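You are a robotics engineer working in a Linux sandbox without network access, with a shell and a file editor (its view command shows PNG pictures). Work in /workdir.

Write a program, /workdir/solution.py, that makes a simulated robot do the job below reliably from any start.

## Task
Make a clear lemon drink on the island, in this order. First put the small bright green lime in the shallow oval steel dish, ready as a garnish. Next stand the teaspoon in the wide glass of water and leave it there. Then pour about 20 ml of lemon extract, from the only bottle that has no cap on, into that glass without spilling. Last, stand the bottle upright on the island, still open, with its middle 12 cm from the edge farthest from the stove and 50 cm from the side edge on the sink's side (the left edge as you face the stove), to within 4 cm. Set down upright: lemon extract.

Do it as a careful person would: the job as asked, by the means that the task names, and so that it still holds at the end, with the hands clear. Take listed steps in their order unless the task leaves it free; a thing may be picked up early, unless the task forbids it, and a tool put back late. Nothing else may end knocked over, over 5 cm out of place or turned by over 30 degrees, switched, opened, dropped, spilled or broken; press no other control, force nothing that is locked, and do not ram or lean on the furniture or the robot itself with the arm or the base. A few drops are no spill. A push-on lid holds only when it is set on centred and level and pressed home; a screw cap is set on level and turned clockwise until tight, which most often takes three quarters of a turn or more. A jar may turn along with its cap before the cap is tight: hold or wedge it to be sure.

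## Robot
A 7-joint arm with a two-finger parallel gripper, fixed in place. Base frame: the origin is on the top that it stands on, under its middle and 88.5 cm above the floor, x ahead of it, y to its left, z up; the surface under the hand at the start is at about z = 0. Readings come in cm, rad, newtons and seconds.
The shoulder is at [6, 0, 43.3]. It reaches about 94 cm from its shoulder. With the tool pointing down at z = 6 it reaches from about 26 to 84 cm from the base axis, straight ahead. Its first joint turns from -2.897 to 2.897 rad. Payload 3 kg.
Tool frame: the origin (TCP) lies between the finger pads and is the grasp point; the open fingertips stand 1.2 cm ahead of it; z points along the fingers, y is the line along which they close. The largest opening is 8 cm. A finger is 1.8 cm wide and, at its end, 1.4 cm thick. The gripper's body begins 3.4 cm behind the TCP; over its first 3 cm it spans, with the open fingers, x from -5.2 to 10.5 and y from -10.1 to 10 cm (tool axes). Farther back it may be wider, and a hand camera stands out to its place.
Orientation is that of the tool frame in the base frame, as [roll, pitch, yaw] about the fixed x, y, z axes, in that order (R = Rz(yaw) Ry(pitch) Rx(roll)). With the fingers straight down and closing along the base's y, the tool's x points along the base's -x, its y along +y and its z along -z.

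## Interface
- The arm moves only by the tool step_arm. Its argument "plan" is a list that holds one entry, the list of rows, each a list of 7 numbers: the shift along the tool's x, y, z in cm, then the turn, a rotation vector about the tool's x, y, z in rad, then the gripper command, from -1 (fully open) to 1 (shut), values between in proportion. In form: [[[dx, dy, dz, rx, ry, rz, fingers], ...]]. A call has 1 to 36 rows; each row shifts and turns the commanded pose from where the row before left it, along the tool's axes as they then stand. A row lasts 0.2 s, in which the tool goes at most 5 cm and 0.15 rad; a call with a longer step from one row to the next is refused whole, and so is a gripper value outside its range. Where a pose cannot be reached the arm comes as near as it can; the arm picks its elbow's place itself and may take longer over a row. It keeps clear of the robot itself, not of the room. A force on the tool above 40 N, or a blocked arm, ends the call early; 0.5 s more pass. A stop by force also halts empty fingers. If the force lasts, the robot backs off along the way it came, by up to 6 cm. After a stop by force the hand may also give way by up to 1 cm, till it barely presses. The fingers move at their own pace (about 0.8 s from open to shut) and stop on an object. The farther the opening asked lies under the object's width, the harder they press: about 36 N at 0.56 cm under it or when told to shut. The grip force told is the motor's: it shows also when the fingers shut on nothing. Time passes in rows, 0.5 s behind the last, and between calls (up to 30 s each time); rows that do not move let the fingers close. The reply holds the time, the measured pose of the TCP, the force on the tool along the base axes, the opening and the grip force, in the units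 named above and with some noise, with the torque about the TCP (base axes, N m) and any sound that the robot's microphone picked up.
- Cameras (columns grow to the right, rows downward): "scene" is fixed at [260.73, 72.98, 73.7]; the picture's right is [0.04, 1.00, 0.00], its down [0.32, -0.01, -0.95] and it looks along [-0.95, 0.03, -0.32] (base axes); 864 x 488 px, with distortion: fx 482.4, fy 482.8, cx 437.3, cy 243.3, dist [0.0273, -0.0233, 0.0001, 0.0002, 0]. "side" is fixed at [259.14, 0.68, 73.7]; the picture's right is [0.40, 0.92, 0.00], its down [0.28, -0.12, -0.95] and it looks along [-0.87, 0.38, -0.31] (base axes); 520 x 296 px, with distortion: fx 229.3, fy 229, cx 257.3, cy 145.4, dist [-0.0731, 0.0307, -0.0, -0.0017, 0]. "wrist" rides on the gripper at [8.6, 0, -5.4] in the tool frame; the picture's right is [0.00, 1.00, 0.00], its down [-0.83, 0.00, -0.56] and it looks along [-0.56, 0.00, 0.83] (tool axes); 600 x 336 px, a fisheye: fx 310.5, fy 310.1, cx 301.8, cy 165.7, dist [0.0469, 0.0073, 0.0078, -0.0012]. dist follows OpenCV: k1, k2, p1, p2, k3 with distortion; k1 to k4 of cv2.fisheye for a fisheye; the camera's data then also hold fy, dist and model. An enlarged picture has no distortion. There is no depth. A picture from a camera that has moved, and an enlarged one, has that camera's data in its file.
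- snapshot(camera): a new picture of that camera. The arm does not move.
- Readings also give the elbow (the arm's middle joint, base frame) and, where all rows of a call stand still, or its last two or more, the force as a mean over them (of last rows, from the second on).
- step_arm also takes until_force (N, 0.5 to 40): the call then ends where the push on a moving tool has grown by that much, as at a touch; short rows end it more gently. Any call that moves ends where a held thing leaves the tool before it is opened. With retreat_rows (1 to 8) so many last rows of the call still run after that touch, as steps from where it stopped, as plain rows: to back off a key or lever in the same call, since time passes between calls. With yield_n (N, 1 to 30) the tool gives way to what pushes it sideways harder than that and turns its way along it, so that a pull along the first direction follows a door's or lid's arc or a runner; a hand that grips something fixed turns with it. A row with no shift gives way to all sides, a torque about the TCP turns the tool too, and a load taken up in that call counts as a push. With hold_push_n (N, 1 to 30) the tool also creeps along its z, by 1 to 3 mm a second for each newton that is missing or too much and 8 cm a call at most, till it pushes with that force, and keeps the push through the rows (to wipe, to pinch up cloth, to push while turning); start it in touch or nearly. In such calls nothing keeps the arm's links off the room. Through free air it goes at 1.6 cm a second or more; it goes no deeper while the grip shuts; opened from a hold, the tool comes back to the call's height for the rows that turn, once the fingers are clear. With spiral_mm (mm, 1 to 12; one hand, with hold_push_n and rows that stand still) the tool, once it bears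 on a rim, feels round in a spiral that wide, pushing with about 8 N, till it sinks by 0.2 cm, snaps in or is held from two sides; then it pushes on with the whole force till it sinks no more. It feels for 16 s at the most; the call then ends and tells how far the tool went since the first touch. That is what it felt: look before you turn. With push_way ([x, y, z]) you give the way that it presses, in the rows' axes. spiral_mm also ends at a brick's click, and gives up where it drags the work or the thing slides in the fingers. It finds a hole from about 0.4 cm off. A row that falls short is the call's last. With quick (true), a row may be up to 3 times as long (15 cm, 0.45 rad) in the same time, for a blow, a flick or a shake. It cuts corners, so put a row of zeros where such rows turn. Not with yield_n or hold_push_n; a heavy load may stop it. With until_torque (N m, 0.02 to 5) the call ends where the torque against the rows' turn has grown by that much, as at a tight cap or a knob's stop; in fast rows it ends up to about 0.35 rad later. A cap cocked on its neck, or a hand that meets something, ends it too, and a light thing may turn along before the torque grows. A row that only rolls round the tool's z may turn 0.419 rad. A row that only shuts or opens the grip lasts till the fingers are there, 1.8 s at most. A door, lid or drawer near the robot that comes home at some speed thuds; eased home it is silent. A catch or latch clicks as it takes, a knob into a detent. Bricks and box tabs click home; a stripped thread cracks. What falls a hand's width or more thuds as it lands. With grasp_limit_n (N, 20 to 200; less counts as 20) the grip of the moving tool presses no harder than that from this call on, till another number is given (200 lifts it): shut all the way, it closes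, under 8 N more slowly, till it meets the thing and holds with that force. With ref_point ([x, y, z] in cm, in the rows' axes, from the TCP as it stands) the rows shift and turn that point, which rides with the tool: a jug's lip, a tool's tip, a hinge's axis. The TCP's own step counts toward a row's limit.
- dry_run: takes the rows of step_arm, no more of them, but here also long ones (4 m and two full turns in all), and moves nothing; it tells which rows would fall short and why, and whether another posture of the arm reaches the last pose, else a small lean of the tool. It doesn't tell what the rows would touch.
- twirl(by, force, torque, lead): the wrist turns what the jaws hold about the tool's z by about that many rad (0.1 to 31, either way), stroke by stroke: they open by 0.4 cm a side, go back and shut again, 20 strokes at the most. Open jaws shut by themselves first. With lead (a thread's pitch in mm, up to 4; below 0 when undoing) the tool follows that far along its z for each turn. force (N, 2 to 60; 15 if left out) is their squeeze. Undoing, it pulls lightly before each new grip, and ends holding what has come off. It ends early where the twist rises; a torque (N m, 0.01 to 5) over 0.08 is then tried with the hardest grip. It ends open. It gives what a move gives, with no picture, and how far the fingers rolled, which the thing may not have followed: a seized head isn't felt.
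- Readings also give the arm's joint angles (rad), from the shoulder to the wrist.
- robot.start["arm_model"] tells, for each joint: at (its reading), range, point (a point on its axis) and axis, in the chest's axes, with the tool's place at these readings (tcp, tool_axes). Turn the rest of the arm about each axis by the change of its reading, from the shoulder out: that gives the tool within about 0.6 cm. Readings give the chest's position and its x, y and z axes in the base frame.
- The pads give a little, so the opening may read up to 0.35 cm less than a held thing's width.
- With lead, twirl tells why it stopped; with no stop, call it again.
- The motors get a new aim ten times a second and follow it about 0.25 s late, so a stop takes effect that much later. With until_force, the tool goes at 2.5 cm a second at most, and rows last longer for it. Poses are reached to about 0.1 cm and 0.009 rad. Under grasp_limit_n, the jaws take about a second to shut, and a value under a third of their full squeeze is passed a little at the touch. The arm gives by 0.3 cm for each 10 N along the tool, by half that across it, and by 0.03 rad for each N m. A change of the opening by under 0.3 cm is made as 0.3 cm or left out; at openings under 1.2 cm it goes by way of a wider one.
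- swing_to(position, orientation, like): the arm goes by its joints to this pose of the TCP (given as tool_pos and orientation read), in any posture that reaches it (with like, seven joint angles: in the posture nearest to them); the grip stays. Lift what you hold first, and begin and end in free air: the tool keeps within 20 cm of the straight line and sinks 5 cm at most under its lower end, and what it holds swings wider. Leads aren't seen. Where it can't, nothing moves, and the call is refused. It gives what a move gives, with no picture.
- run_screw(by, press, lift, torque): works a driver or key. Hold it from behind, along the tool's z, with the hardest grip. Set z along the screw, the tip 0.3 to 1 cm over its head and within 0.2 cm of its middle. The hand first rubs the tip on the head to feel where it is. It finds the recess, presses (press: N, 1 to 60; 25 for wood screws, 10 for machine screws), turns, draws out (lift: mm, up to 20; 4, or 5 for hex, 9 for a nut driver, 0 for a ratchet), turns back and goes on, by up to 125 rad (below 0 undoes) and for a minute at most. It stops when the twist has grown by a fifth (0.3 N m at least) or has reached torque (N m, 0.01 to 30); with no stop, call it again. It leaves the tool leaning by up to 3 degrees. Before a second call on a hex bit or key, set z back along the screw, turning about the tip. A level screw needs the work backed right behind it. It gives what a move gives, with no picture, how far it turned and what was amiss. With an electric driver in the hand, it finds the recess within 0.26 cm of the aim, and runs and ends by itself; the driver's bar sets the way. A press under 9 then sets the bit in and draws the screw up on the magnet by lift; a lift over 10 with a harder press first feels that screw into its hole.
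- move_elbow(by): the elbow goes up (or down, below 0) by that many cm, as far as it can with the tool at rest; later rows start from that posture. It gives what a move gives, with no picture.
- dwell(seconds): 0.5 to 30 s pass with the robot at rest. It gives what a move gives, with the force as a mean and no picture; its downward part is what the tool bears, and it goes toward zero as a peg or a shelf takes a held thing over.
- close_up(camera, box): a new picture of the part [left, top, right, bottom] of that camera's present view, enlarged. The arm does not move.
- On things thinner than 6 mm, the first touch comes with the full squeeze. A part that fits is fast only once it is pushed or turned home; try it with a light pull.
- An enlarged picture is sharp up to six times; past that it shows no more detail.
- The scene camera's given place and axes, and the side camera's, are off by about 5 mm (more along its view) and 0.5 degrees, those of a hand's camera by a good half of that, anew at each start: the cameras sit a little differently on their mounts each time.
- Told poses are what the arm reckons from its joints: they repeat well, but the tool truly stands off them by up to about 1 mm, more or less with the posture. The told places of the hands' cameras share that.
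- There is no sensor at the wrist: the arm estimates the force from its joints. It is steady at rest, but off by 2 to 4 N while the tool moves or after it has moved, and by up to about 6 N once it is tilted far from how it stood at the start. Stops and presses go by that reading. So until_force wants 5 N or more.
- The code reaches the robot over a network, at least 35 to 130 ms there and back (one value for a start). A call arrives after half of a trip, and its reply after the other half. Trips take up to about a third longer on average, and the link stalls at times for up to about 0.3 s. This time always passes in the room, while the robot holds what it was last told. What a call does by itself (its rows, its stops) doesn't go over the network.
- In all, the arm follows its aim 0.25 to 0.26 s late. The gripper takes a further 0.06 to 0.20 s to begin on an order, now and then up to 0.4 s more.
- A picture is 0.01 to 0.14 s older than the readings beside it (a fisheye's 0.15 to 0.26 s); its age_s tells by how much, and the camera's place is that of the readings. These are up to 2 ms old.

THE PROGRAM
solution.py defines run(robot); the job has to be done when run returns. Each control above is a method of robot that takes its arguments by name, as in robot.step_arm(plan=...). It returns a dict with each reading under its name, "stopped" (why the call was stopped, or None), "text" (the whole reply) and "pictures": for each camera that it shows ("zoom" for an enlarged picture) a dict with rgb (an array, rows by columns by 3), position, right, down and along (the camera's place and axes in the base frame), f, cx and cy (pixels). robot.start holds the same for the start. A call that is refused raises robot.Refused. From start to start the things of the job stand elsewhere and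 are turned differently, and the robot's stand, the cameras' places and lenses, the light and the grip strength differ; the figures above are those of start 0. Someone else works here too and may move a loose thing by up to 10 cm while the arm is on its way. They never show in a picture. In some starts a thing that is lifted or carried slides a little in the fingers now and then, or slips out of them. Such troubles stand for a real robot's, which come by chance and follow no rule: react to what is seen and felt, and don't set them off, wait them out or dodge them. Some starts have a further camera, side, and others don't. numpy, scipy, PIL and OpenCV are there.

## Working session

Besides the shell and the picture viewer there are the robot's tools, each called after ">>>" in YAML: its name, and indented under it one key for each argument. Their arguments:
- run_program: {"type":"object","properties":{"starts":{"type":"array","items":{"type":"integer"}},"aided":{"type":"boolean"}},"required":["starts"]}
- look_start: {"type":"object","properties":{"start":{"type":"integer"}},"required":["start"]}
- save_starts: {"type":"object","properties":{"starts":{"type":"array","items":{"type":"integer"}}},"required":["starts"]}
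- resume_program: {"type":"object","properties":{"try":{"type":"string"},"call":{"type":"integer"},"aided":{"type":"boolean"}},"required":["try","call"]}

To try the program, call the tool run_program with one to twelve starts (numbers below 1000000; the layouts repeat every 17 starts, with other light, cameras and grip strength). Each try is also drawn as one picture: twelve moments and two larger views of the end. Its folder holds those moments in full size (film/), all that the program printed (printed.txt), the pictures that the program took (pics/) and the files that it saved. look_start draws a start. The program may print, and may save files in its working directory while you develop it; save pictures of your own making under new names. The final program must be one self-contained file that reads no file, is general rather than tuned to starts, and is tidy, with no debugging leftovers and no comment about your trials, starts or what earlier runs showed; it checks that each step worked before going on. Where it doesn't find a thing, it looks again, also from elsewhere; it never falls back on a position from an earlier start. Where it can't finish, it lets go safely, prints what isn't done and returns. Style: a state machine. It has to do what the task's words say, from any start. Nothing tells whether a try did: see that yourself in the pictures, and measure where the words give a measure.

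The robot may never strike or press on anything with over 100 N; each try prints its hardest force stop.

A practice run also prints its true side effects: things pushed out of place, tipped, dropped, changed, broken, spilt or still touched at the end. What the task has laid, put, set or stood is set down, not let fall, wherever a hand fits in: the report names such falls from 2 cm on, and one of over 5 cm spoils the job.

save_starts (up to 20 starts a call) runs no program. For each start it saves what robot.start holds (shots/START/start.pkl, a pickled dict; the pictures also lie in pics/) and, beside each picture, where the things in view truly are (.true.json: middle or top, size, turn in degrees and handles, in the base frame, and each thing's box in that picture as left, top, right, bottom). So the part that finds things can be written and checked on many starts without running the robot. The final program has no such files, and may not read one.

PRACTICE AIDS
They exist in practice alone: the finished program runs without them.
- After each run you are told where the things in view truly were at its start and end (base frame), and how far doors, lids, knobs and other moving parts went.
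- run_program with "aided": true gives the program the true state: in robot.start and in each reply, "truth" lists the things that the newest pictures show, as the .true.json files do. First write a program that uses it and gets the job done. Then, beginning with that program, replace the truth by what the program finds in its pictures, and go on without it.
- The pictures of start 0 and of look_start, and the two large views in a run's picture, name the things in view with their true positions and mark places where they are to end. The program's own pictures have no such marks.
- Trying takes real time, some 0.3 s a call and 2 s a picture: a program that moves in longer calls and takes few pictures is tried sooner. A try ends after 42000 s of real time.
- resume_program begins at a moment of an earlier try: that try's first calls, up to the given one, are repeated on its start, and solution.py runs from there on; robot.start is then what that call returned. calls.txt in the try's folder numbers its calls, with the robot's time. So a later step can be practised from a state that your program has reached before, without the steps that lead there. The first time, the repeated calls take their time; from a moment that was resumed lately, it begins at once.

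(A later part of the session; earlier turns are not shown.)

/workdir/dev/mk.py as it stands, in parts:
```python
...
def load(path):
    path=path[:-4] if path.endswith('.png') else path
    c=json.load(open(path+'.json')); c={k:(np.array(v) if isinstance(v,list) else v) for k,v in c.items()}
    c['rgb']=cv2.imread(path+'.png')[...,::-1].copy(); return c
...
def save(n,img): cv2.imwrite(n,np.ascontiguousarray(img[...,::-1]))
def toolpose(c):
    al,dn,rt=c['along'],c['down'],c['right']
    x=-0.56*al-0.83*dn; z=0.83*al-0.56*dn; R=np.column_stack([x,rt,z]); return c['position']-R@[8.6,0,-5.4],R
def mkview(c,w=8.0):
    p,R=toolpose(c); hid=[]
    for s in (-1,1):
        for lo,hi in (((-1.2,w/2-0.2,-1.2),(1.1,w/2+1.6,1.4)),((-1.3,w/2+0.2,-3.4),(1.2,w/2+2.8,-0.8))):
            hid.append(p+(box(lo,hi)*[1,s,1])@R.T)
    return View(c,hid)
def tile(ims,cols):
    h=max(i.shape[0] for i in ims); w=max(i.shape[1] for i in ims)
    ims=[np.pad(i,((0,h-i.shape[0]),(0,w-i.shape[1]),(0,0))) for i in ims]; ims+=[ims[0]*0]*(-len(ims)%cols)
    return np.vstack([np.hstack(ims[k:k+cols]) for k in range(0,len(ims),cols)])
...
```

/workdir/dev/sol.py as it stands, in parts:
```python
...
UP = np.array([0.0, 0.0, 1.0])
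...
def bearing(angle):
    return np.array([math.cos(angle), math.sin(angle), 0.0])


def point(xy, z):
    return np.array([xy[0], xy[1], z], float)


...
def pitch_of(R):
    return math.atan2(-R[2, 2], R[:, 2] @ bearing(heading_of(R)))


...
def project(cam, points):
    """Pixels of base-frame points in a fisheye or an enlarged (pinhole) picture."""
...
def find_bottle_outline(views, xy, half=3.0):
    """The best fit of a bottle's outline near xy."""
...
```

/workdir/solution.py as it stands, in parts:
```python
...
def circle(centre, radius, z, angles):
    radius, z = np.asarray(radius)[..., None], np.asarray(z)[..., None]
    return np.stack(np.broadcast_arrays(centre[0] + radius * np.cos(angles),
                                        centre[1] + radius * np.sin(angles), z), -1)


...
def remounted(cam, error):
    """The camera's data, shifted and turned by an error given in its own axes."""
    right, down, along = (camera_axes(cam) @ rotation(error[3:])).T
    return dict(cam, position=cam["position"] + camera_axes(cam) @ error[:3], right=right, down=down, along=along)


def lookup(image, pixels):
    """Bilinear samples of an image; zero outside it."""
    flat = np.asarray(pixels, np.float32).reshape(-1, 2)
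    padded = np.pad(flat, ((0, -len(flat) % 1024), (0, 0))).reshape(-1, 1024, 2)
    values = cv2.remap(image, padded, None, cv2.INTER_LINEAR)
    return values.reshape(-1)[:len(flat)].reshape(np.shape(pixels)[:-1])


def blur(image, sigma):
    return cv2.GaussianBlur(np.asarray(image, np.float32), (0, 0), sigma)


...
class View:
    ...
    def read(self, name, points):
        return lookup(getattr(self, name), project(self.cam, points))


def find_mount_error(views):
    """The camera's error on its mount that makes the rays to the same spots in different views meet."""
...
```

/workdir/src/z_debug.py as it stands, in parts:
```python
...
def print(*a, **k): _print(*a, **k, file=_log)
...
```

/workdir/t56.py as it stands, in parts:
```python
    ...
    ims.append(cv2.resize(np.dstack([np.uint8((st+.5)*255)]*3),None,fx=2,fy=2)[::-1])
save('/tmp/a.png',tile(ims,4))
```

```bash
cd /workdir; ls runs/029_start102 runs/029_start102/film; cat runs/029_start1*/printed.txt | sort | uniq -c; python3 - <<'E'
import cv2,numpy as np,glob
ims=[]
for k in range(102,114):
    im=cv2.imread(f'/workdir/runs/029_start{k}/film.png'); h,w=im.shape[:2]
    p=im[620:980,640:1280].copy(); cv2.putText(p,str(k),(8,345),0,1,(255,255,255),2); ims.append(p)
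for n,part in enumerate((ims[:6],ims[6:])):
    cv2.imwrite(f'/tmp/e{n}.png',np.vstack([np.hstack(part[i:i+2]) for i in (0,2,4)]))
B={102:(38.1,-63.7,-27.5),103:(37.9,-53.9,-17.5),104:(37.7,-43.9,-7.5),105:(37.8,-54,-17.5),106:(37.3,-54.4,-17.5),107:(37.8,-43.7,-7.5),108:(37.7,-44.1,-7.5),109:(37.5,-64.1,-27.5),110:(38.8,-59.1,-22.5),111:(37.7,-64.2,-27.5),112:(38.5,-63.3,-27.5),113:(37.9,-58.9,-22.5)}
print({k:round(float(np.hypot(x-38,y-(y0-36.5))),2) for k,(x,y,y0) in B.items()})
E
```

```text
runs/029_start102:
calls.txt
film
film.png
pics
printed.txt
solution.py

runs/029_start102/film:
00_0s.png
01_16s.png
02_43s.png
03_60s.png
04_78s.png
05_121s.png
06_152s.png
07_195s.png
08_238s.png
09_280s.png
10_347s.png
11_411s.png
      1 pick_spoon: the fingers did not shut on the spoon
      1 pick_spoon: the spoon slipped out of the fingers
      2 place_spoon: the spoon slipped out of the fingers
      1 poured 18.2 ml
      2 poured 18.5 ml
      1 poured 18.6 ml
      1 poured 18.7 ml
      1 poured 19.2 ml
      1 poured 19.6 ml
      2 poured 19.9 ml
      1 poured 20.2 ml
      1 poured 20.7 ml
      1 poured 20.9 ml
{102: 0.32, 103: 0.14, 104: 0.32, 105: 0.2, 106: 0.81, 107: 0.36, 108: 0.32, 109: 0.51, 110: 0.81, 111: 0.36, 112: 0.86, 113: 0.14}
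```

View /tmp/e0.png

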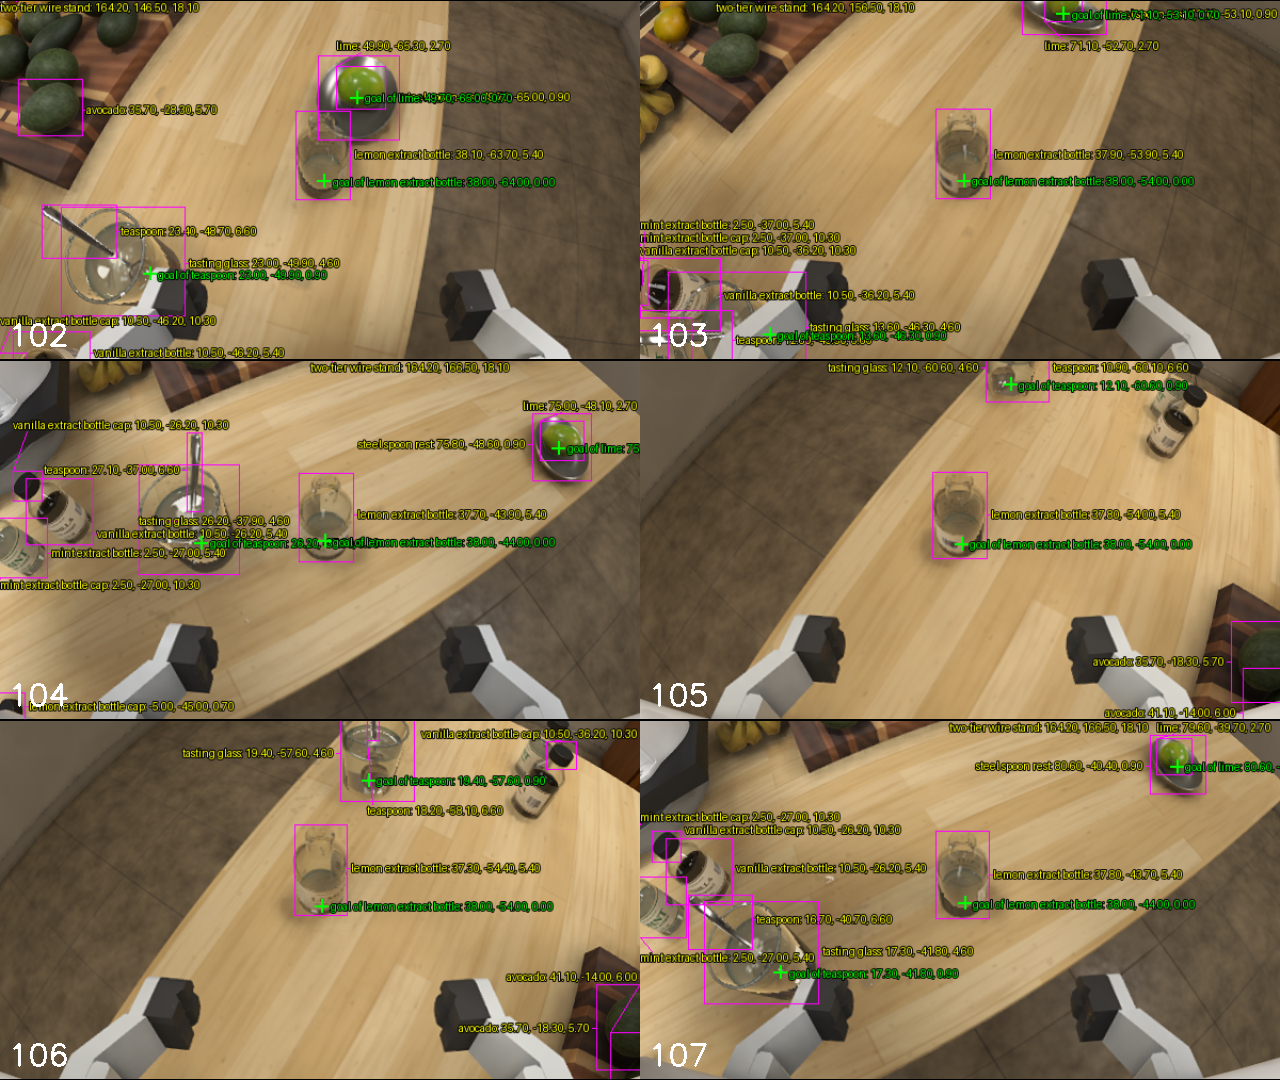

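View /tmp/e1.png

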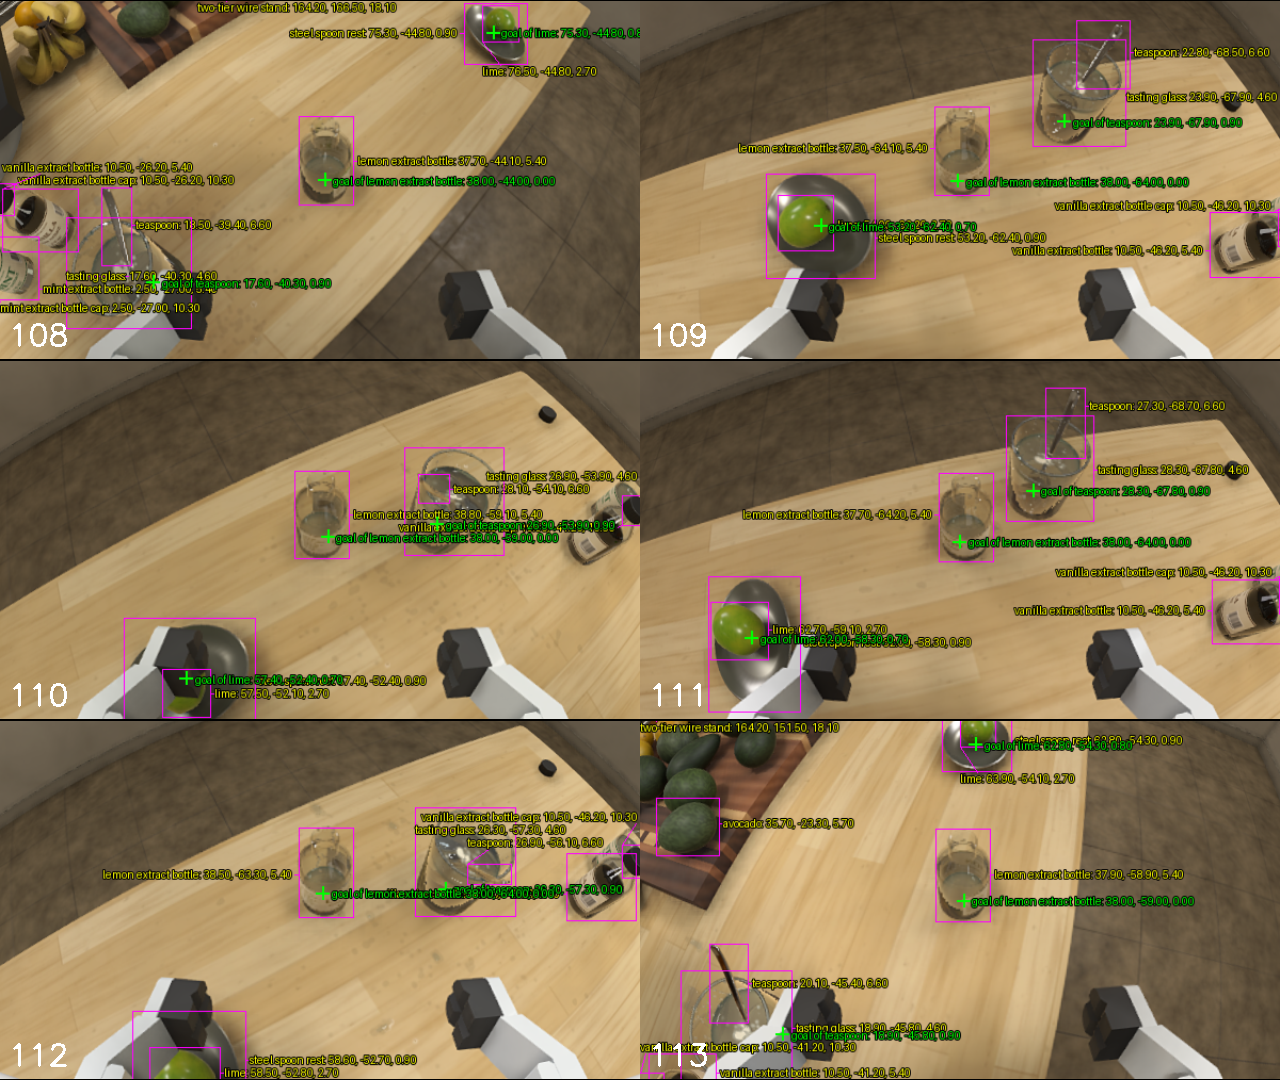

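>>> run_program:
  starts: [114,115,116,117,118,2047,3311,4580,7126,9053]

```text
start 114: the program ran to its end; ended at 474 s after 276 calls; force stops 0; side effects: none; picture: runs/030_start114/film.png
truly, at the start (base frame, cm): lime middle [21.4, -22.7, 2.3], turned -95.0 degrees; steel spoon rest middle [72.2, -51.4, 0.9], turned -170.0 degrees; teaspoon middle [67.6, -34.6, 0.7], turned 167.0 degrees; glass top [26.1, -45.4, 0.9], turned 134.0 degrees; two-tier wire stand middle [164.2, 166.5, 18.1], turned 0.0 degrees; lemon extract bottle middle [7.7, -42.2, 5.4], turned -84.0 degrees; tasting glass middle [26.1, -45.4, 4.6], turned 134.0 degrees; island top top [48.1, -7.5, 0.0], turned 0.0 degrees; avocado middle [41.1, -4.0, 6.0], turned 0.0 degrees; avocado middle [52.2, -9.0, 5.6], turned 0.0 degrees; avocado middle [35.7, -8.3, 5.7], turned 0.0 degrees; avocado middle [48.5, 2.9, 5.3], turned 0.0 degrees; avocado middle [57.7, 0.6, 6.0], turned 0.0 degrees; avocado middle [62.9, -9.8, 5.6], turned 0.0 degrees; avocado middle [50.6, 9.5, 6.2], turned 0.0 degrees; avocado middle [42.6, 10.5, 6.4], turned 0.0 degrees
truly, at the end (base frame, cm): lime middle [71.9, -51.0, 2.7], turned 133.0 degrees; steel spoon rest middle [72.2, -51.4, 0.9], turned -170.0 degrees; teaspoon middle [26.2, -44.1, 6.6], turned -94.0 degrees; glass top [26.1, -45.4, 0.9], turned 134.0 degrees; two-tier wire stand middle [164.2, 166.5, 18.1], turned 0.0 degrees; lemon extract bottle middle [37.9, -44.1, 5.4], turned 36.0 degrees; tasting glass middle [26.1, -45.4, 4.6], turned 134.0 degrees; island top top [48.1, -7.5, 0.0], turned 0.0 degrees; small measuring glass middle [73.5, -25.0, 2.8], turned 0.0 degrees; avocado middle [52.2, -9.0, 5.6],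 turned 0.0 degrees; avocado middle [62.9, -9.8, 5.6], turned 0.0 degrees; orange concentrate bottle cap middle [84.0, -26.5, 10.3], turned 10.0 degrees; orange concentrate bottle middle [84.0, -26.5, 5.4], turned 10.0 degrees; avocado middle [35.7, -8.3, 5.7], turned 0.0 degrees; avocado middle [41.1, -4.0, 6.0], turned 0.0 degrees; right island drawer middle [72.2, -31.0, -14.4], slid to 0.0 (shut 0.0, open 38.0)
truly, parts that move: left island drawer slides from 0 (shut) to 380 (open) mm: 0 at the start, 0 to 0 on the way, 0 at the end; right island drawer slides from 0 (shut) to 380 (open) mm: 0 at the start, 0 to 0 on the way, 0 at the end
poured 19.9 ml

start 115: the program ran to its end; ended at 372 s after 212 calls; force stops 0; side effects: none; picture: runs/030_start115/film.png
truly, at the start (base frame, cm): lime middle [15.8, -60.7, 2.3], turned 96.0 degrees; steel spoon rest middle [54.5, -65.1, 0.9], turned 128.0 degrees; teaspoon middle [78.8, -32.5, 0.7], turned -32.0 degrees; glass top [29.4, -67.2, 0.9], turned 86.0 degrees; two-tier wire stand middle [164.2, 146.5, 18.1], turned 0.0 degrees; lemon extract bottle middle [7.7, -72.7, 5.4], turned -119.0 degrees; tasting glass middle [29.4, -67.2, 4.6], turned 86.0 degrees; island top top [48.1, -27.5, 0.0], turned 0.0 degrees; vanilla extract bottle cap middle [10.5, -46.2, 10.3], turned -3.0 degrees; mint extract bottle cap middle [2.5, -47.0, 10.3], turned 6.0 degrees; vanilla extract bottle middle [10.5, -46.2, 5.4], turned -3.0 degrees; mint extract bottle middle [2.5, -47.0, 5.4], turned 6.0 degrees; lemon extract bottle cap middle [-5.0, -65.0, 0.7], turned 0.0 degrees; avocado middle [35.7, -28.3, 5.7], turned 0.0 degrees
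truly, at the end (base frame, cm): lime middle [55.0, -66.6, 2.7], turned 117.0 degrees; steel spoon rest middle [54.5, -65.1, 0.9], turned 128.0 degrees; teaspoon middle [29.4, -68.5, 6.6], turned 81.0 degrees; two-tier wire stand middle [164.2, 146.5, 18.1], turned 0.0 degrees; lemon extract bottle middle [37.8, -64.0, 5.4], turned 169.0 degrees; tasting glass middle [29.4, -67.2, 4.6], turned 86.0 degrees; island top top [48.1, -27.5, 0.0], turned 0.0 degrees; avocado middle [52.2, -29.0, 5.6], turned 0.0 degrees; avocado middle [35.7, -28.3, 5.7], turned 0.0 degrees; avocado middle [41.1, -24.0, 6.0], turned 0.0 degrees; avocado middle [62.9, -29.8, 5.6], turned 0.0 degrees; small measuring glass middle [73.5, -45.0, 2.8], turned 0.0 degrees; vanilla extract bottle cap middle [10.5, -46.2, 10.3], turned -3.0 degrees; avocado middle [57.7, -19.4, 6.0], turned 0.0 degrees; avocado middle [48.5, -17.1, 5.3], turned 0.0 degrees; vanilla extract bottle middle [10.5, -46.2, 5.4], turned -3.0 degrees
poured 19.0 ml

start 116: the program ran to its end; ended at 454 s after 274 calls; force stops 0; side effects: none; picture: runs/030_start116/film.png
truly, at the start (base frame, cm): lime middle [31.9, -47.1, 2.3], turned -136.0 degrees; steel spoon rest middle [67.7, -56.3, 0.9], turned 99.0 degrees; teaspoon middle [49.8, -42.8, 0.7], turned -58.0 degrees; glass top [28.1, -57.8, 0.9], turned 105.0 degrees; two-tier wire stand middle [164.2, 151.5, 18.1], turned 0.0 degrees; lemon extract bottle middle [0.8, -66.5, 5.4], turned 45.0 degrees; tasting glass middle [28.1, -57.8, 4.6], turned 105.0 degrees; island top top [48.1, -22.5, 0.0], turned 0.0 degrees; vanilla extract bottle cap middle [10.5, -41.2, 10.3], turned -3.0 degrees; mint extract bottle cap middle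 [2.5, -42.0, 10.3], turned 6.0 degrees; vanilla extract bottle middle [10.5, -41.2, 5.4], turned -3.0 degrees; mint extract bottle middle [2.5, -42.0, 5.4], turned 6.0 degrees; avocado middle [35.7, -23.3, 5.7], turned 0.0 degrees
truly, at the end (base frame, cm): lime middle [69.2, -55.9, 2.7], turned -157.0 degrees; steel spoon rest middle [67.7, -56.3, 0.9], turned 99.0 degrees; teaspoon middle [28.9, -56.8, 6.6], turned -131.0 degrees; two-tier wire stand middle [164.2, 151.5, 18.1], turned 0.0 degrees; lemon extract bottle middle [37.3, -59.4, 5.4], turned -78.0 degrees; tasting glass middle [28.1, -57.8, 4.6], turned 105.0 degrees; avocado middle [52.2, -24.0, 5.6], turned 0.0 degrees; small measuring glass middle [73.5, -40.0, 2.8], turned 0.0 degrees; avocado middle [62.9, -24.8, 5.6], turned 0.0 degrees; avocado middle [35.7, -23.3, 5.7], turned 0.0 degrees; orange concentrate bottle cap middle [84.0, -41.5, 10.3], turned 10.0 degrees; avocado middle [41.1, -19.0, 6.0], turned 0.0 degrees; orange concentrate bottle middle [84.0, -41.5, 5.4], turned 10.0 degrees; avocado middle [57.7, -14.4, 6.0], turned 0.0 degrees; vanilla extract bottle cap middle [10.5, -41.2, 10.3], turned -3.0 degrees; right island drawer middle [72.2, -46.0, -14.4], slid to 0.0 (shut 0.0, open 38.0)
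truly, parts that move: left island drawer slides from 0 (shut) to 380 (open) mm: 0 at the start, 0 to 0 on the way, 0 at the end; right island drawer slides from 0 (shut) to 380 (open) mm: 0 at the start, 0 to 0 on the way, 0 at the end
pour: the bottle has slid in the fingers
poured 18.7 ml

start 117: the program ran to its end; ended at 402 s after 212 calls; force stops 0; side effects: none; picture: runs/030_start117/film.png
truly, at the start (base frame, cm): lime middle [30.9, -40.4, 2.3], turned 159.0 degrees; steel spoon rest middle [44.7, -44.1, 0.9], turned -133.0 degrees; teaspoon middle [80.6, -26.0, 0.7], turned 33.0 degrees; glass top [27.3, -53.4, 0.9], turned 54.0 degrees; two-tier wire stand middle [164.2, 151.5, 18.1], turned 0.0 degrees; lemon extract bottle middle [4.5, -53.3, 5.4], turned -150.0 degrees; tasting glass middle [27.3, -53.4, 4.6], turned 54.0 degrees; island top top [48.1, -22.5, 0.0], turned 0.0 degrees; mint extract bottle cap middle [2.5, -42.0, 10.3], turned 6.0 degrees; vanilla extract bottle cap middle [10.5, -41.2, 10.3], turned -3.0 degrees; mint extract bottle middle [2.5, -42.0, 5.4], turned 6.0 degrees; vanilla extract bottle middle [10.5, -41.2, 5.4], turned -3.0 degrees
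truly, at the end (base frame, cm): lime middle [44.6, -44.2, 2.7], turned 111.0 degrees; steel spoon rest middle [44.7, -44.1, 0.9], turned -133.0 degrees; teaspoon middle [26.4, -52.5, 6.6], turned -49.0 degrees; glass top [27.3, -53.4, 0.9], turned 54.0 degrees; two-tier wire stand middle [164.2, 151.5, 18.1], turned 0.0 degrees; lemon extract bottle middle [37.9, -59.0, 5.4], turned 54.0 degrees; tasting glass middle [27.3, -53.4, 4.6], turned 54.0 degrees; island top top [48.1, -22.5, 0.0], turned 0.0 degrees; avocado middle [52.2, -24.0, 5.6], turned 0.0 degrees; avocado middle [62.9, -24.8, 5.6], turned 0.0 degrees; avocado middle [35.7, -23.3, 5.7], turned 0.0 degrees; small measuring glass middle [73.5, -40.0, 2.8], turned 0.0 degrees; avocado middle [41.1, -19.0, 6.0], turned 0.0 degrees; orange concentrate bottle cap middle [84.0, -41.5, 10.3], turned 10.0 degrees; avocado middle [57.7, -14.4, 6.0], turned 0.0 degrees; vanilla extract bottle cap middle [10.5, -41.2, 10.3], turned -3.0 degrees
truly, parts that move: left island drawer slides from 0 (shut) to 380 (open) mm: 0 at the start, 0 to 0 on the way, 0 at the end
poured 21.5 ml

start 118: the program ran to its end; ended at 489 s after 273 calls; force stops 0; side effects: none; picture: runs/030_start118/film.png
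truly, at the start (base frame, cm): lime middle [31.5, -48.8, 2.3], turned -89.0 degrees; steel spoon rest middle [75.5, -44.8, 0.9], turned 113.0 degrees; teaspoon middle [52.1, -23.3, 0.7], turned -175.0 degrees; glass top [15.2, -41.1, 0.9], turned 77.0 degrees; two-tier wire stand middle [164.2, 166.5, 18.1], turned 0.0 degrees; lemon extract bottle middle [2.5, -50.2, 5.4], turned -53.0 degrees; tasting glass middle [15.2, -41.1, 4.6], turned 77.0 degrees; island top top [48.1, -7.5, 0.0], turned 0.0 degrees; vanilla extract bottle cap middle [10.5, -26.2, 10.3], turned -3.0 degrees; avocado middle [35.7, -8.3, 5.7], turned 0.0 degrees; vanilla extract bottle middle [10.5, -26.2, 5.4], turned -3.0 degrees; mint extract bottle cap middle [2.5, -27.0, 10.3], turned 6.0 degrees; avocado middle [41.1, -4.0, 6.0], turned 0.0 degrees; avocado middle [52.2, -9.0, 5.6], turned 0.0 degrees
truly, at the end (base frame, cm): lime middle [76.1, -44.4, 2.7], turned 176.0 degrees; steel spoon rest middle [75.5, -44.8, 0.9], turned 113.0 degrees; teaspoon middle [14.6, -40.0, 6.6], turned -58.0 degrees; glass top [15.2, -41.1, 0.9], turned 77.0 degrees; two-tier wire stand middle [164.2, 166.5, 18.1], turned 0.0 degrees; lemon extract bottle middle [37.8, -44.2, 5.4], turned -19.0 degrees; tasting glass middle [15.2, -41.1, 4.6], turned 77.0 degrees; island top top [48.1, -7.5, 0.0], turned 0.0 degrees; vanilla extract bottle cap middle [10.5, -26.2, 10.3], turned -3.0 degrees; vanilla extract bottle middle [10.5, -26.2, 5.4], turned -3.0 degrees; mint extract bottle cap middle [2.5, -27.0, 10.3], turned 6.0 degrees; lemon extract bottle cap middle [-5.0, -45.0, 0.7], turned 0.0 degrees; mint extract bottle middle [2.5, -27.0, 5.4], turned 6.0 degrees
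poured 18.0 ml

start 2047: the program ran to its end; ended at 375 s after 212 calls; force stops 0; side effects: none; picture: runs/030_start2047/film.png
truly, at the start (base frame, cm): lime middle [32.2, -51.5, 2.3], turned -175.0 degrees; steel spoon rest middle [53.2, -62.4, 0.9], turned 131.0 degrees; teaspoon middle [52.2, -47.4, 0.7], turned -157.0 degrees; glass top [23.9, -67.9, 0.9], turned -130.0 degrees; two-tier wire stand middle [164.2, 146.5, 18.1], turned 0.0 degrees; lemon extract bottle middle [7.4, -65.0, 5.4], turned -42.0 degrees; tasting glass middle [23.9, -67.9, 4.6], turned -130.0 degrees; island top top [48.1, -27.5, 0.0], turned 0.0 degrees; avocado middle [42.6, -9.5, 6.4], turned 0.0 degrees; avocado middle [50.6, -10.5, 6.2], turned 0.0 degrees; avocado middle [48.5, -17.1, 5.3], turned 0.0 degrees; avocado middle [41.1, -24.0, 6.0], turned 0.0 degrees; avocado middle [57.7, -19.4, 6.0], turned 0.0 degrees; orange middle [35.8, -6.2, 6.0], turned 0.0 degrees; orange middle [54.4, -4.1, 6.0], turned 0.0 degrees; orange middle [47.6, 1.1, 5.9], turned 0.0 degrees
truly, at the end (base frame, cm): lime middle [54.0, -62.3, 2.7], turned -168.0 degrees; steel spoon rest middle [53.2, -62.4, 0.9], turned 131.0 degrees; teaspoon middle [22.7, -68.4, 6.6], turned 29.0 degrees; glass top [23.9, -67.9, 0.9], turned -130.0 degrees; two-tier wire stand middle [164.2, 146.5, 18.1], turned 0.0 degrees; lemon extract bottle middle [37.6, -64.3, 5.4], turned -128.0 degrees; tasting glass middle [23.9, -67.9, 4.6], turned -130.0 degrees; island top top [48.1, -27.5, 0.0], turned 0.0 degrees; avocado middle [35.7, -28.3, 5.7], turned 0.0 degrees; avocado middle [52.2, -29.0, 5.6], turned 0.0 degrees; avocado middle [41.1, -24.0, 6.0], turned 0.0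 degrees; vanilla extract bottle cap middle [10.5, -46.2, 10.3], turned -3.0 degrees; avocado middle [62.9, -29.8, 5.6], turned 0.0 degrees; vanilla extract bottle middle [10.5, -46.2, 5.4], turned -3.0 degrees; avocado middle [48.5, -17.1, 5.3], turned 0.0 degrees; small measuring glass middle [73.5, -45.0, 2.8], turned 0.0 degrees
truly, parts that move: left island drawer slides from 0 (shut) to 380 (open) mm: 0 at the start, 0 to 0 on the way, 0 at the end; right island drawer slides from 0 (shut) to 380 (open) mm: 0 at the start, 0 to 0 on the way, 0 at the end
poured 21.3 ml

start 3311: the program ran to its end; ended at 370 s after 212 calls; force stops 0; side effects: none; picture: runs/030_start3311/film.png
truly, at the start (base frame, cm): lime middle [15.8, -60.7, 2.3], turned 96.0 degrees; steel spoon rest middle [54.5, -65.1, 0.9], turned 128.0 degrees; teaspoon middle [78.8, -32.5, 0.7], turned -32.0 degrees; glass top [29.4, -67.2, 0.9], turned 86.0 degrees; two-tier wire stand middle [164.2, 146.5, 18.1], turned 0.0 degrees; lemon extract bottle middle [7.7, -72.7, 5.4], turned -119.0 degrees; tasting glass middle [29.4, -67.2, 4.6], turned 86.0 degrees; island top top [48.1, -27.5, 0.0], turned 0.0 degrees; vanilla extract bottle cap middle [10.5, -46.2, 10.3], turned -3.0 degrees; mint extract bottle cap middle [2.5, -47.0, 10.3], turned 6.0 degrees; vanilla extract bottle middle [10.5, -46.2, 5.4], turned -3.0 degrees; mint extract bottle middle [2.5, -47.0, 5.4], turned 6.0 degrees
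truly, at the end (base frame, cm): lime middle [54.9, -65.7, 2.7], turned 118.0 degrees; steel spoon rest middle [54.5, -65.1, 0.9], turned 128.0 degrees; teaspoon middle [29.2, -68.4, 6.6], turned 73.0 degrees; glass top [29.4, -67.2, 0.9], turned 86.0 degrees; two-tier wire stand middle [164.2, 146.5, 18.1], turned 0.0 degrees; lemon extract bottle middle [37.8, -63.9, 5.4], turned 169.0 degrees; tasting glass middle [29.4, -67.2, 4.6], turned 86.0 degrees; avocado middle [52.2, -29.0, 5.6], turned 0.0 degrees; avocado middle [35.7, -28.3, 5.7], turned 0.0 degrees; avocado middle [41.1, -24.0, 6.0], turned 0.0 degrees; avocado middle [62.9, -29.8, 5.6], turned 0.0 degrees; small measuring glass middle [73.5, -45.0, 2.8], turned 0.0 degrees; vanilla extract bottle cap middle [10.5, -46.2, 10.3], turned -3.0 degrees; avocado middle [57.7, -19.4, 6.0], turned 0.0 degrees; avocado middle [48.5, -17.1, 5.3], turned 0.0 degrees; vanilla extract bottle middle [10.5, -46.2, 5.4], turned -3.0 degrees
truly, parts that move: right island drawer slides from 0 (shut) to 380 (open) mm: 0 at the start, 0 to 0 on the way, 0 at the end
poured 20.3 ml

start 4580: the program ran to its end; ended at 404 s after 217 calls; force stops 0; side effects: none; picture: runs/030_start4580/film.png
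truly, at the start (base frame, cm): lime middle [32.2, -51.5, 2.3], turned -175.0 degrees; steel spoon rest middle [53.2, -62.4, 0.9], turned 131.0 degrees; teaspoon middle [52.2, -47.4, 0.7], turned -157.0 degrees; glass top [23.9, -67.9, 0.9], turned -130.0 degrees; two-tier wire stand middle [164.2, 146.5, 18.1], turned 0.0 degrees; lemon extract bottle middle [7.4, -65.0, 5.4], turned -42.0 degrees; tasting glass middle [23.9, -67.9, 4.6], turned -130.0 degrees; mint extract bottle cap middle [2.5, -47.0, 10.3], turned 6.0 degrees; vanilla extract bottle cap middle [10.5, -46.2, 10.3], turned -3.0 degrees; mint extract bottle middle [2.5, -47.0, 5.4], turned 6.0 degrees; vanilla extract bottle middle [10.5, -46.2, 5.4], turned -3.0 degrees; lemon extract bottle cap middle [-5.0, -65.0, 0.7], turned 0.0 degrees
truly, at the end (base frame, cm): lime middle [54.2, -62.3, 2.7], turned -168.0 degrees; steel spoon rest middle [53.2, -62.4, 0.9], turned 131.0 degrees; teaspoon middle [22.8, -68.5, 6.6], turned 28.0 degrees; glass top [23.9, -67.9, 0.9], turned -130.0 degrees; two-tier wire stand middle [164.2, 146.5, 18.1], turned 0.0 degrees; lemon extract bottle middle [37.8, -64.2, 5.4], turned -127.0 degrees; tasting glass middle [23.9, -67.9, 4.6], turned -130.0 degrees; avocado middle [35.7, -28.3, 5.7], turned 0.0 degrees; avocado middle [52.2, -29.0, 5.6], turned 0.0 degrees; avocado middle [41.1, -24.0, 6.0], turned 0.0 degrees; vanilla extract bottle cap middle [10.5, -46.2, 10.3], turned -3.0 degrees; avocado middle [62.9, -29.8, 5.6], turned 0.0 degrees; vanilla extract bottle middle [10.5, -46.2, 5.4], turned -3.0 degrees; avocado middle [48.5, -17.1, 5.3], turned 0.0 degrees; small measuring glass middle [73.5, -45.0, 2.8], turned 0.0 degrees; avocado middle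 [57.7, -19.4, 6.0], turned 0.0 degrees
poured 19.3 ml

start 7126: the program ran to its end; ended at 482 s after 276 calls; force stops 0; side effects: none; picture: runs/030_start7126/film.png
truly, at the start (base frame, cm): lime middle [11.7, -44.1, 2.3], turned -119.0 degrees; steel spoon rest middle [69.9, -55.2, 0.9], turned 43.0 degrees; teaspoon middle [62.4, -30.4, 0.7], turned -41.0 degrees; glass top [12.1, -60.6, 0.9], turned 159.0 degrees; two-tier wire stand middle [164.2, 156.5, 18.1], turned 0.0 degrees; lemon extract bottle middle [1.4, -57.5, 5.4], turned 119.0 degrees; tasting glass middle [12.1, -60.6, 4.6], turned 159.0 degrees; island top top [48.1, -17.5, 0.0], turned 0.0 degrees; avocado middle [41.1, -14.0, 6.0], turned 0.0 degrees; avocado middle [48.5, -7.1, 5.3], turned 0.0 degrees; avocado middle [52.2, -19.0, 5.6], turned 0.0 degrees; avocado middle [57.7, -9.4, 6.0], turned 0.0 degrees; avocado middle [35.7, -18.3, 5.7], turned 0.0 degrees; avocado middle [50.6, -0.5, 6.2], turned 0.0 degrees; avocado middle [42.6, 0.5, 6.4], turned 0.0 degrees; avocado middle [62.9, -19.8, 5.6], turned 0.0 degrees
truly, at the end (base frame, cm): lime middle [69.5, -54.4, 2.7], turned 83.0 degrees; steel spoon rest middle [69.9, -55.2, 0.9], turned 43.0 degrees; teaspoon middle [10.9, -60.2, 6.6], turned -17.0 degrees; glass top [12.1, -60.6, 0.9], turned 159.0 degrees; two-tier wire stand middle [164.2, 156.5, 18.1], turned 0.0 degrees; lemon extract bottle middle [37.6, -54.1, 5.4], turned -57.0 degrees; tasting glass middle [12.1, -60.6, 4.6], turned 159.0 degrees; avocado middle [52.2, -19.0, 5.6], turned 0.0 degrees; small measuring glass middle [73.5, -35.0, 2.8], turned 0.0 degrees; avocado middle [62.9, -19.8, 5.6], turned 0.0 degrees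; avocado middle [35.7, -18.3, 5.7], turned 0.0 degrees; orange concentrate bottle cap middle [84.0, -36.5, 10.3], turned 10.0 degrees; avocado middle [41.1, -14.0, 6.0], turned 0.0 degrees; orange concentrate bottle middle [84.0, -36.5, 5.4], turned 10.0 degrees; avocado middle [57.7, -9.4, 6.0], turned 0.0 degrees; right island drawer middle [72.2, -41.0, -14.4], slid to 0.0 (shut 0.0, open 38.0)
truly, parts that move: left island drawer slides from 0 (shut) to 380 (open) mm: 0 at the start, 0 to 0 on the way, 0 at the end; right island drawer slides from 0 (shut) to 380 (open) mm: 0 at the start, 0 to 0 on the way, 0 at the end
poured 19.5 ml

start 9053: the program ran to its end; ended at 385 s after 212 calls; force stops 0; side effects: none; picture: runs/030_start9053/film.png
truly, at the start (base frame, cm): lime middle [28.5, -38.4, 2.3], turned -97.0 degrees; steel spoon rest middle [62.0, -58.3, 0.9], turned 94.0 degrees; teaspoon middle [43.6, -57.2, 0.7], turned 99.0 degrees; glass top [28.3, -67.8, 0.9], turned 126.0 degrees; two-tier wire stand middle [164.2, 146.5, 18.1], turned 0.0 degrees; lemon extract bottle middle [3.5, -72.4, 5.4], turned 164.0 degrees; tasting glass middle [28.3, -67.8, 4.6], turned 126.0 degrees; island top top [48.1, -27.5, 0.0], turned 0.0 degrees; avocado middle [35.7, -28.3, 5.7], turned 0.0 degrees; avocado middle [41.1, -24.0, 6.0], turned 0.0 degrees; avocado middle [52.2, -29.0, 5.6], turned 0.0 degrees; avocado middle [48.5, -17.1, 5.3], turned 0.0 degrees; avocado middle [57.7, -19.4, 6.0], turned 0.0 degrees; avocado middle [62.9, -29.8, 5.6], turned 0.0 degrees; avocado middle [42.6, -9.5, 6.4], turned 0.0 degrees; avocado middle [50.6, -10.5, 6.2], turned 0.0 degrees
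truly, at the end (base frame, cm): lime middle [62.3, -59.5, 2.7], turned 96.0 degrees; steel spoon rest middle [62.0, -58.3, 0.9], turned 94.0 degrees; teaspoon middle [27.3, -68.6, 6.6], turned 44.0 degrees; glass top [28.3, -67.8, 0.9], turned 126.0 degrees; two-tier wire stand middle [164.2, 146.5, 18.1], turned 0.0 degrees; lemon extract bottle middle [37.8, -64.0, 5.4], turned 117.0 degrees; tasting glass middle [28.3, -67.8, 4.6], turned 126.0 degrees; avocado middle [35.7, -28.3, 5.7], turned 0.0 degrees; avocado middle [52.2, -29.0, 5.6], turned 0.0 degrees; avocado middle [41.1, -24.0, 6.0], turned 0.0 degrees; vanilla extract bottle cap middle [10.5, -46.2, 10.3], turned -3.0 degrees; avocado middle [62.9, -29.8, 5.6], turned 0.0 degrees; vanilla extract bottle middle [10.5, -46.2, 5.4], turned -3.0 degrees; avocado middle [48.5, -17.1, 5.3], turned 0.0 degrees; small measuring glass middle [73.5, -45.0, 2.8], turned 0.0 degrees; avocado middle [57.7, -19.4, 6.0], turned 0.0 degrees
truly, parts that move: right island drawer slides from 0 (shut) to 380 (open) mm: 0 at the start, 0 to 0 on the way, 0 at the end
poured 18.3 ml
```

```bash
cd /workdir; cat > t59.py <<'E'
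import sys; sys.path.insert(0,'dev')
from mk import *
S={102:((0.7,-60),(38.1,-63.7)),105:((1.4,-57.5),(37.8,-54)),108:((2.9,-46.9),(37.7,-44.1)),111:((3.5,-72.4),(37.7,-64.2))}
ims=[]
for k,(a,b) in S.items():
    pics=[f[:-5] for f in sorted(glob.glob(f'runs/029_start{k}/pics/*wrist.json'),key=lambda f:int(os.path.basename(f).split('_')[0]))]
    cams=[load(f) for f in pics]
    def d(c,xy): return np.linalg.norm(c['position']-point(xy,5))
    first=[c for c in cams if d(c,a)<40 and np.dot(point(a,5)-c['position'],c['along'])>0.9*d(c,a) and c['position'][2]<30 and abs(pitch_of(toolpose(c)[1]))<0.5]
    for c,xy in ((first[0],a),(cams[-1],b)):
        xy=find_bottle_outline([mkview(c)],np.array(xy),1.5).xy
        # rectified view of the plane through the bottle's axis, facing the camera
        t=math.atan2(*(np.array(xy)-c['position'][:2])[::-1]); u=bearing(t-math.pi/2)
        X,Z=np.meshgrid(np.arange(-4,4,0.025),np.arange(12,-2,-0.025))
        P=point(xy,0)+X[...,None]*u+Z[...,None]*UP
        px=project(c,P).astype(np.float32); im=cv2.remap(c['rgb'],px,None,cv2.INTER_CUBIC)
        im=np.uint8(np.clip((im-im.mean())*1.8+140,0,255))
        for z in range(0,11):
            y=int((12-z)/0.025); im[y,:22]=(255,0,255); im[y,-22:]=(255,0,255); cv2.putText(im,str(z),(2,y-3),0,0.45,(255,255,255),1)
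        cv2.putText(im,str(k),(250,20),0,0.6,(255,255,255),2); ims.append(im)
save('/tmp/a.png',tile(ims,4))
E
python3 t59.py
```

```text
(no output)
```

View /tmp/a.png

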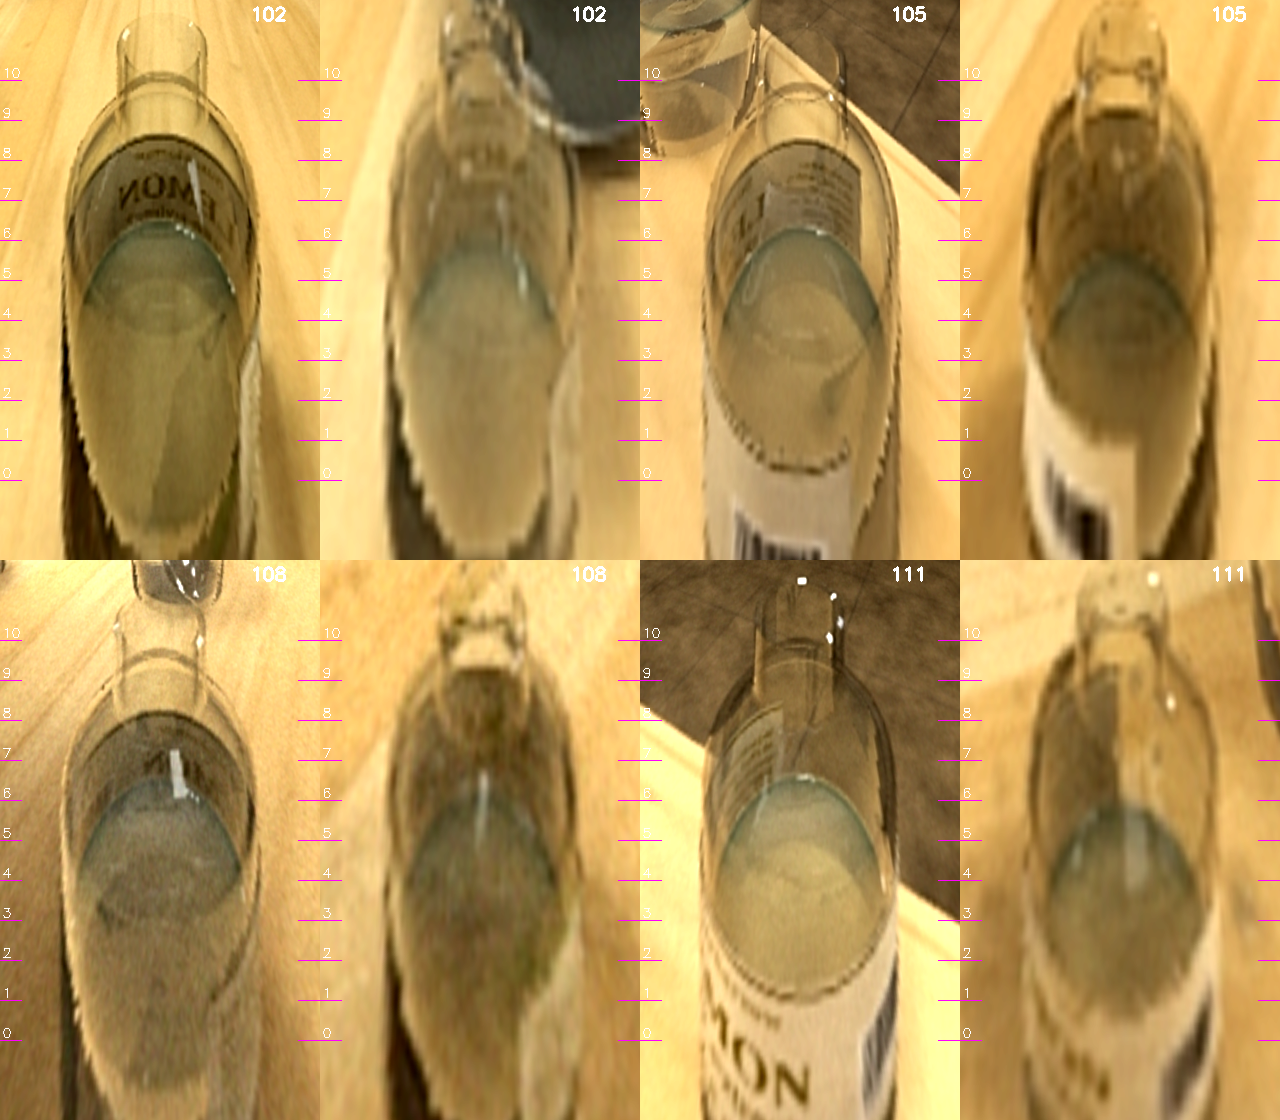

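```bash
cd /workdir; cat > t60.py <<'E'
import sys; sys.path.insert(0,'dev')
from mk import *
S={102:((0.7,-60),(38.1,-63.7)),103:((1,-60.8),(37.9,-53.9)),104:((1.4,-40.1),(37.7,-43.9)),105:((1.4,-57.5),(37.8,-54)),106:((1.7,-46.3),(37.3,-54.4)),107:((5.6,-49.5),(37.8,-43.7)),
108:((2.9,-46.9),(37.7,-44.1)),109:((7.4,-65),(37.5,-64.1)),110:((-0.3,-51.2),(38.8,-59.1)),111:((3.5,-72.4),(37.7,-64.2)),112:((5.6,-66.6),(38.5,-63.3)),113:((6.5,-51.2),(37.9,-58.9)),
114:((7.7,-42.2),(37.9,-44.1)),115:((7.7,-72.7),(37.8,-64)),116:((0.8,-66.5),(37.3,-59.4)),117:((4.5,-53.3),(37.9,-59)),118:((2.5,-50.2),(37.8,-44.2)),2047:((7.4,-65),(37.6,-64.3)),3311:((7.7,-72.7),(37.8,-63.9)),4580:((7.4,-65),(37.8,-64.2)),7126:((1.4,-57.5),(37.6,-54.1)),9053:((3.5,-72.4),(37.8,-64))}
out=[]
for k,(a,b) in S.items():
    run=glob.glob(f'runs/0[23][90]_start{k}')[0]
    pics=[f[:-5] for f in sorted(glob.glob(run+'/pics/*wrist.json'),key=lambda f:int(os.path.basename(f).split('_')[0]))]
    cams=[load(f) for f in pics]
    m=find_mount_error([mkview(c) for c in cams[1:10]])
    def d(c,xy): return np.linalg.norm(c['position']-point(xy,5))
    first=[c for c in cams if d(c,a)<40 and np.dot(point(a,5)-c['position'],c['along'])>0.9*d(c,a) and c['position'][2]<30 and abs(pitch_of(toolpose(c)[1]))<0.5]
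    zs=[]
    for c,xy in ((first[0],a),(cams[-1],b)):
        v=mkview(c); c=remounted(c,m)
        t=math.atan2(*(np.array(xy)-c['position'][:2])[::-1]); ang=t+np.linspace(-1,1,60)
        hue=blur(2*v.red+v.yellow,0.8); Z=np.arange(0.8,5.5,0.02)
        h=lambda z: lookup(hue,project(c,circle(xy,2.19,z,ang))).mean(-1)
        zs.append(Z[np.argmax(h(Z+0.2)-h(Z-0.2))])
    told=float(open(run+'/printed.txt').read().split('poured ')[1].split()[0]); ml=(zs[0]-zs[1])*math.pi*2.19**2
    out.append((ml,told)); print(k,np.round(zs,2),'bottle %.1f ml'%ml,'glass',told,flush=True)
o=np.array(out); print(o.mean(0),(o[:,0]-o[:,1]).std())
E
python3 t60.py; python3 - <<'E'
import cv2,numpy as np
ims=[]
for k in (114,115,116,117,118,2047,3311,4580,7126,9053):
    im=cv2.imread(f'/workdir/runs/030_start{k}/film.png')
    p=im[620:980,640:1280].copy(); cv2.putText(p,str(k),(8,345),0,1,(255,255,255),2); ims.append(cv2.resize(p,(512,288),interpolation=cv2.INTER_AREA))
ims+= [ims[0]*0]*2
cv2.imwrite('/tmp/e0.png',np.vstack([np.hstack(ims[i:i+3]) for i in (0,3,6,9)]))
E
cmp solution.py runs/030_start114/solution.py && cmp solution.py runs/029_start102/solution.py && echo same
```

```text
102 [3.4  2.38] bottle 15.4 ml glass 18.7
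103 [3.64 2.4 ] bottle 18.7 ml glass 19.9
104 [3.68 2.6 ] bottle 16.3 ml glass 18.6
105 [3.16 2.18] bottle 14.8 ml glass 20.2
106 [3.04 2.1 ] bottle 14.2 ml glass 18.2
107 [4.1  3.18] bottle 13.9 ml glass 20.7
108 [3.96 2.74] bottle 18.4 ml glass 19.9
109 [3.12 2.48] bottle 9.6 ml glass 18.5
110 [3.54 2.5 ] bottle 15.7 ml glass 19.6
111 [3.56 2.08] bottle 22.3 ml glass 20.9
112 [3.96 3.16] bottle 12.1 ml glass 19.2
113 [3.42 2.42] bottle 15.1 ml glass 18.5
114 [3.36 1.92] bottle 21.7 ml glass 19.9
115 [3.34 1.94] bottle 21.1 ml glass 19.0
116 [3.96 3.2 ] bottle 11.5 ml glass 18.7
117 [3.7  2.82] bottle 13.3 ml glass 21.5
118 [3.26 2.24] bottle 15.4 ml glass 18.0
2047 [3.92 2.96] bottle 14.5 ml glass 21.3
3311 [3.74 2.2 ] bottle 23.2 ml glass 20.3
4580 [3.34 2.14] bottle 18.1 ml glass 19.3
7126 [3.74 2.74] bottle 15.1 ml glass 19.5
9053 [3.88 3.22] bottle 9.9 ml glass 18.3
[15.9  19.49] 3.504351330464259
same
```

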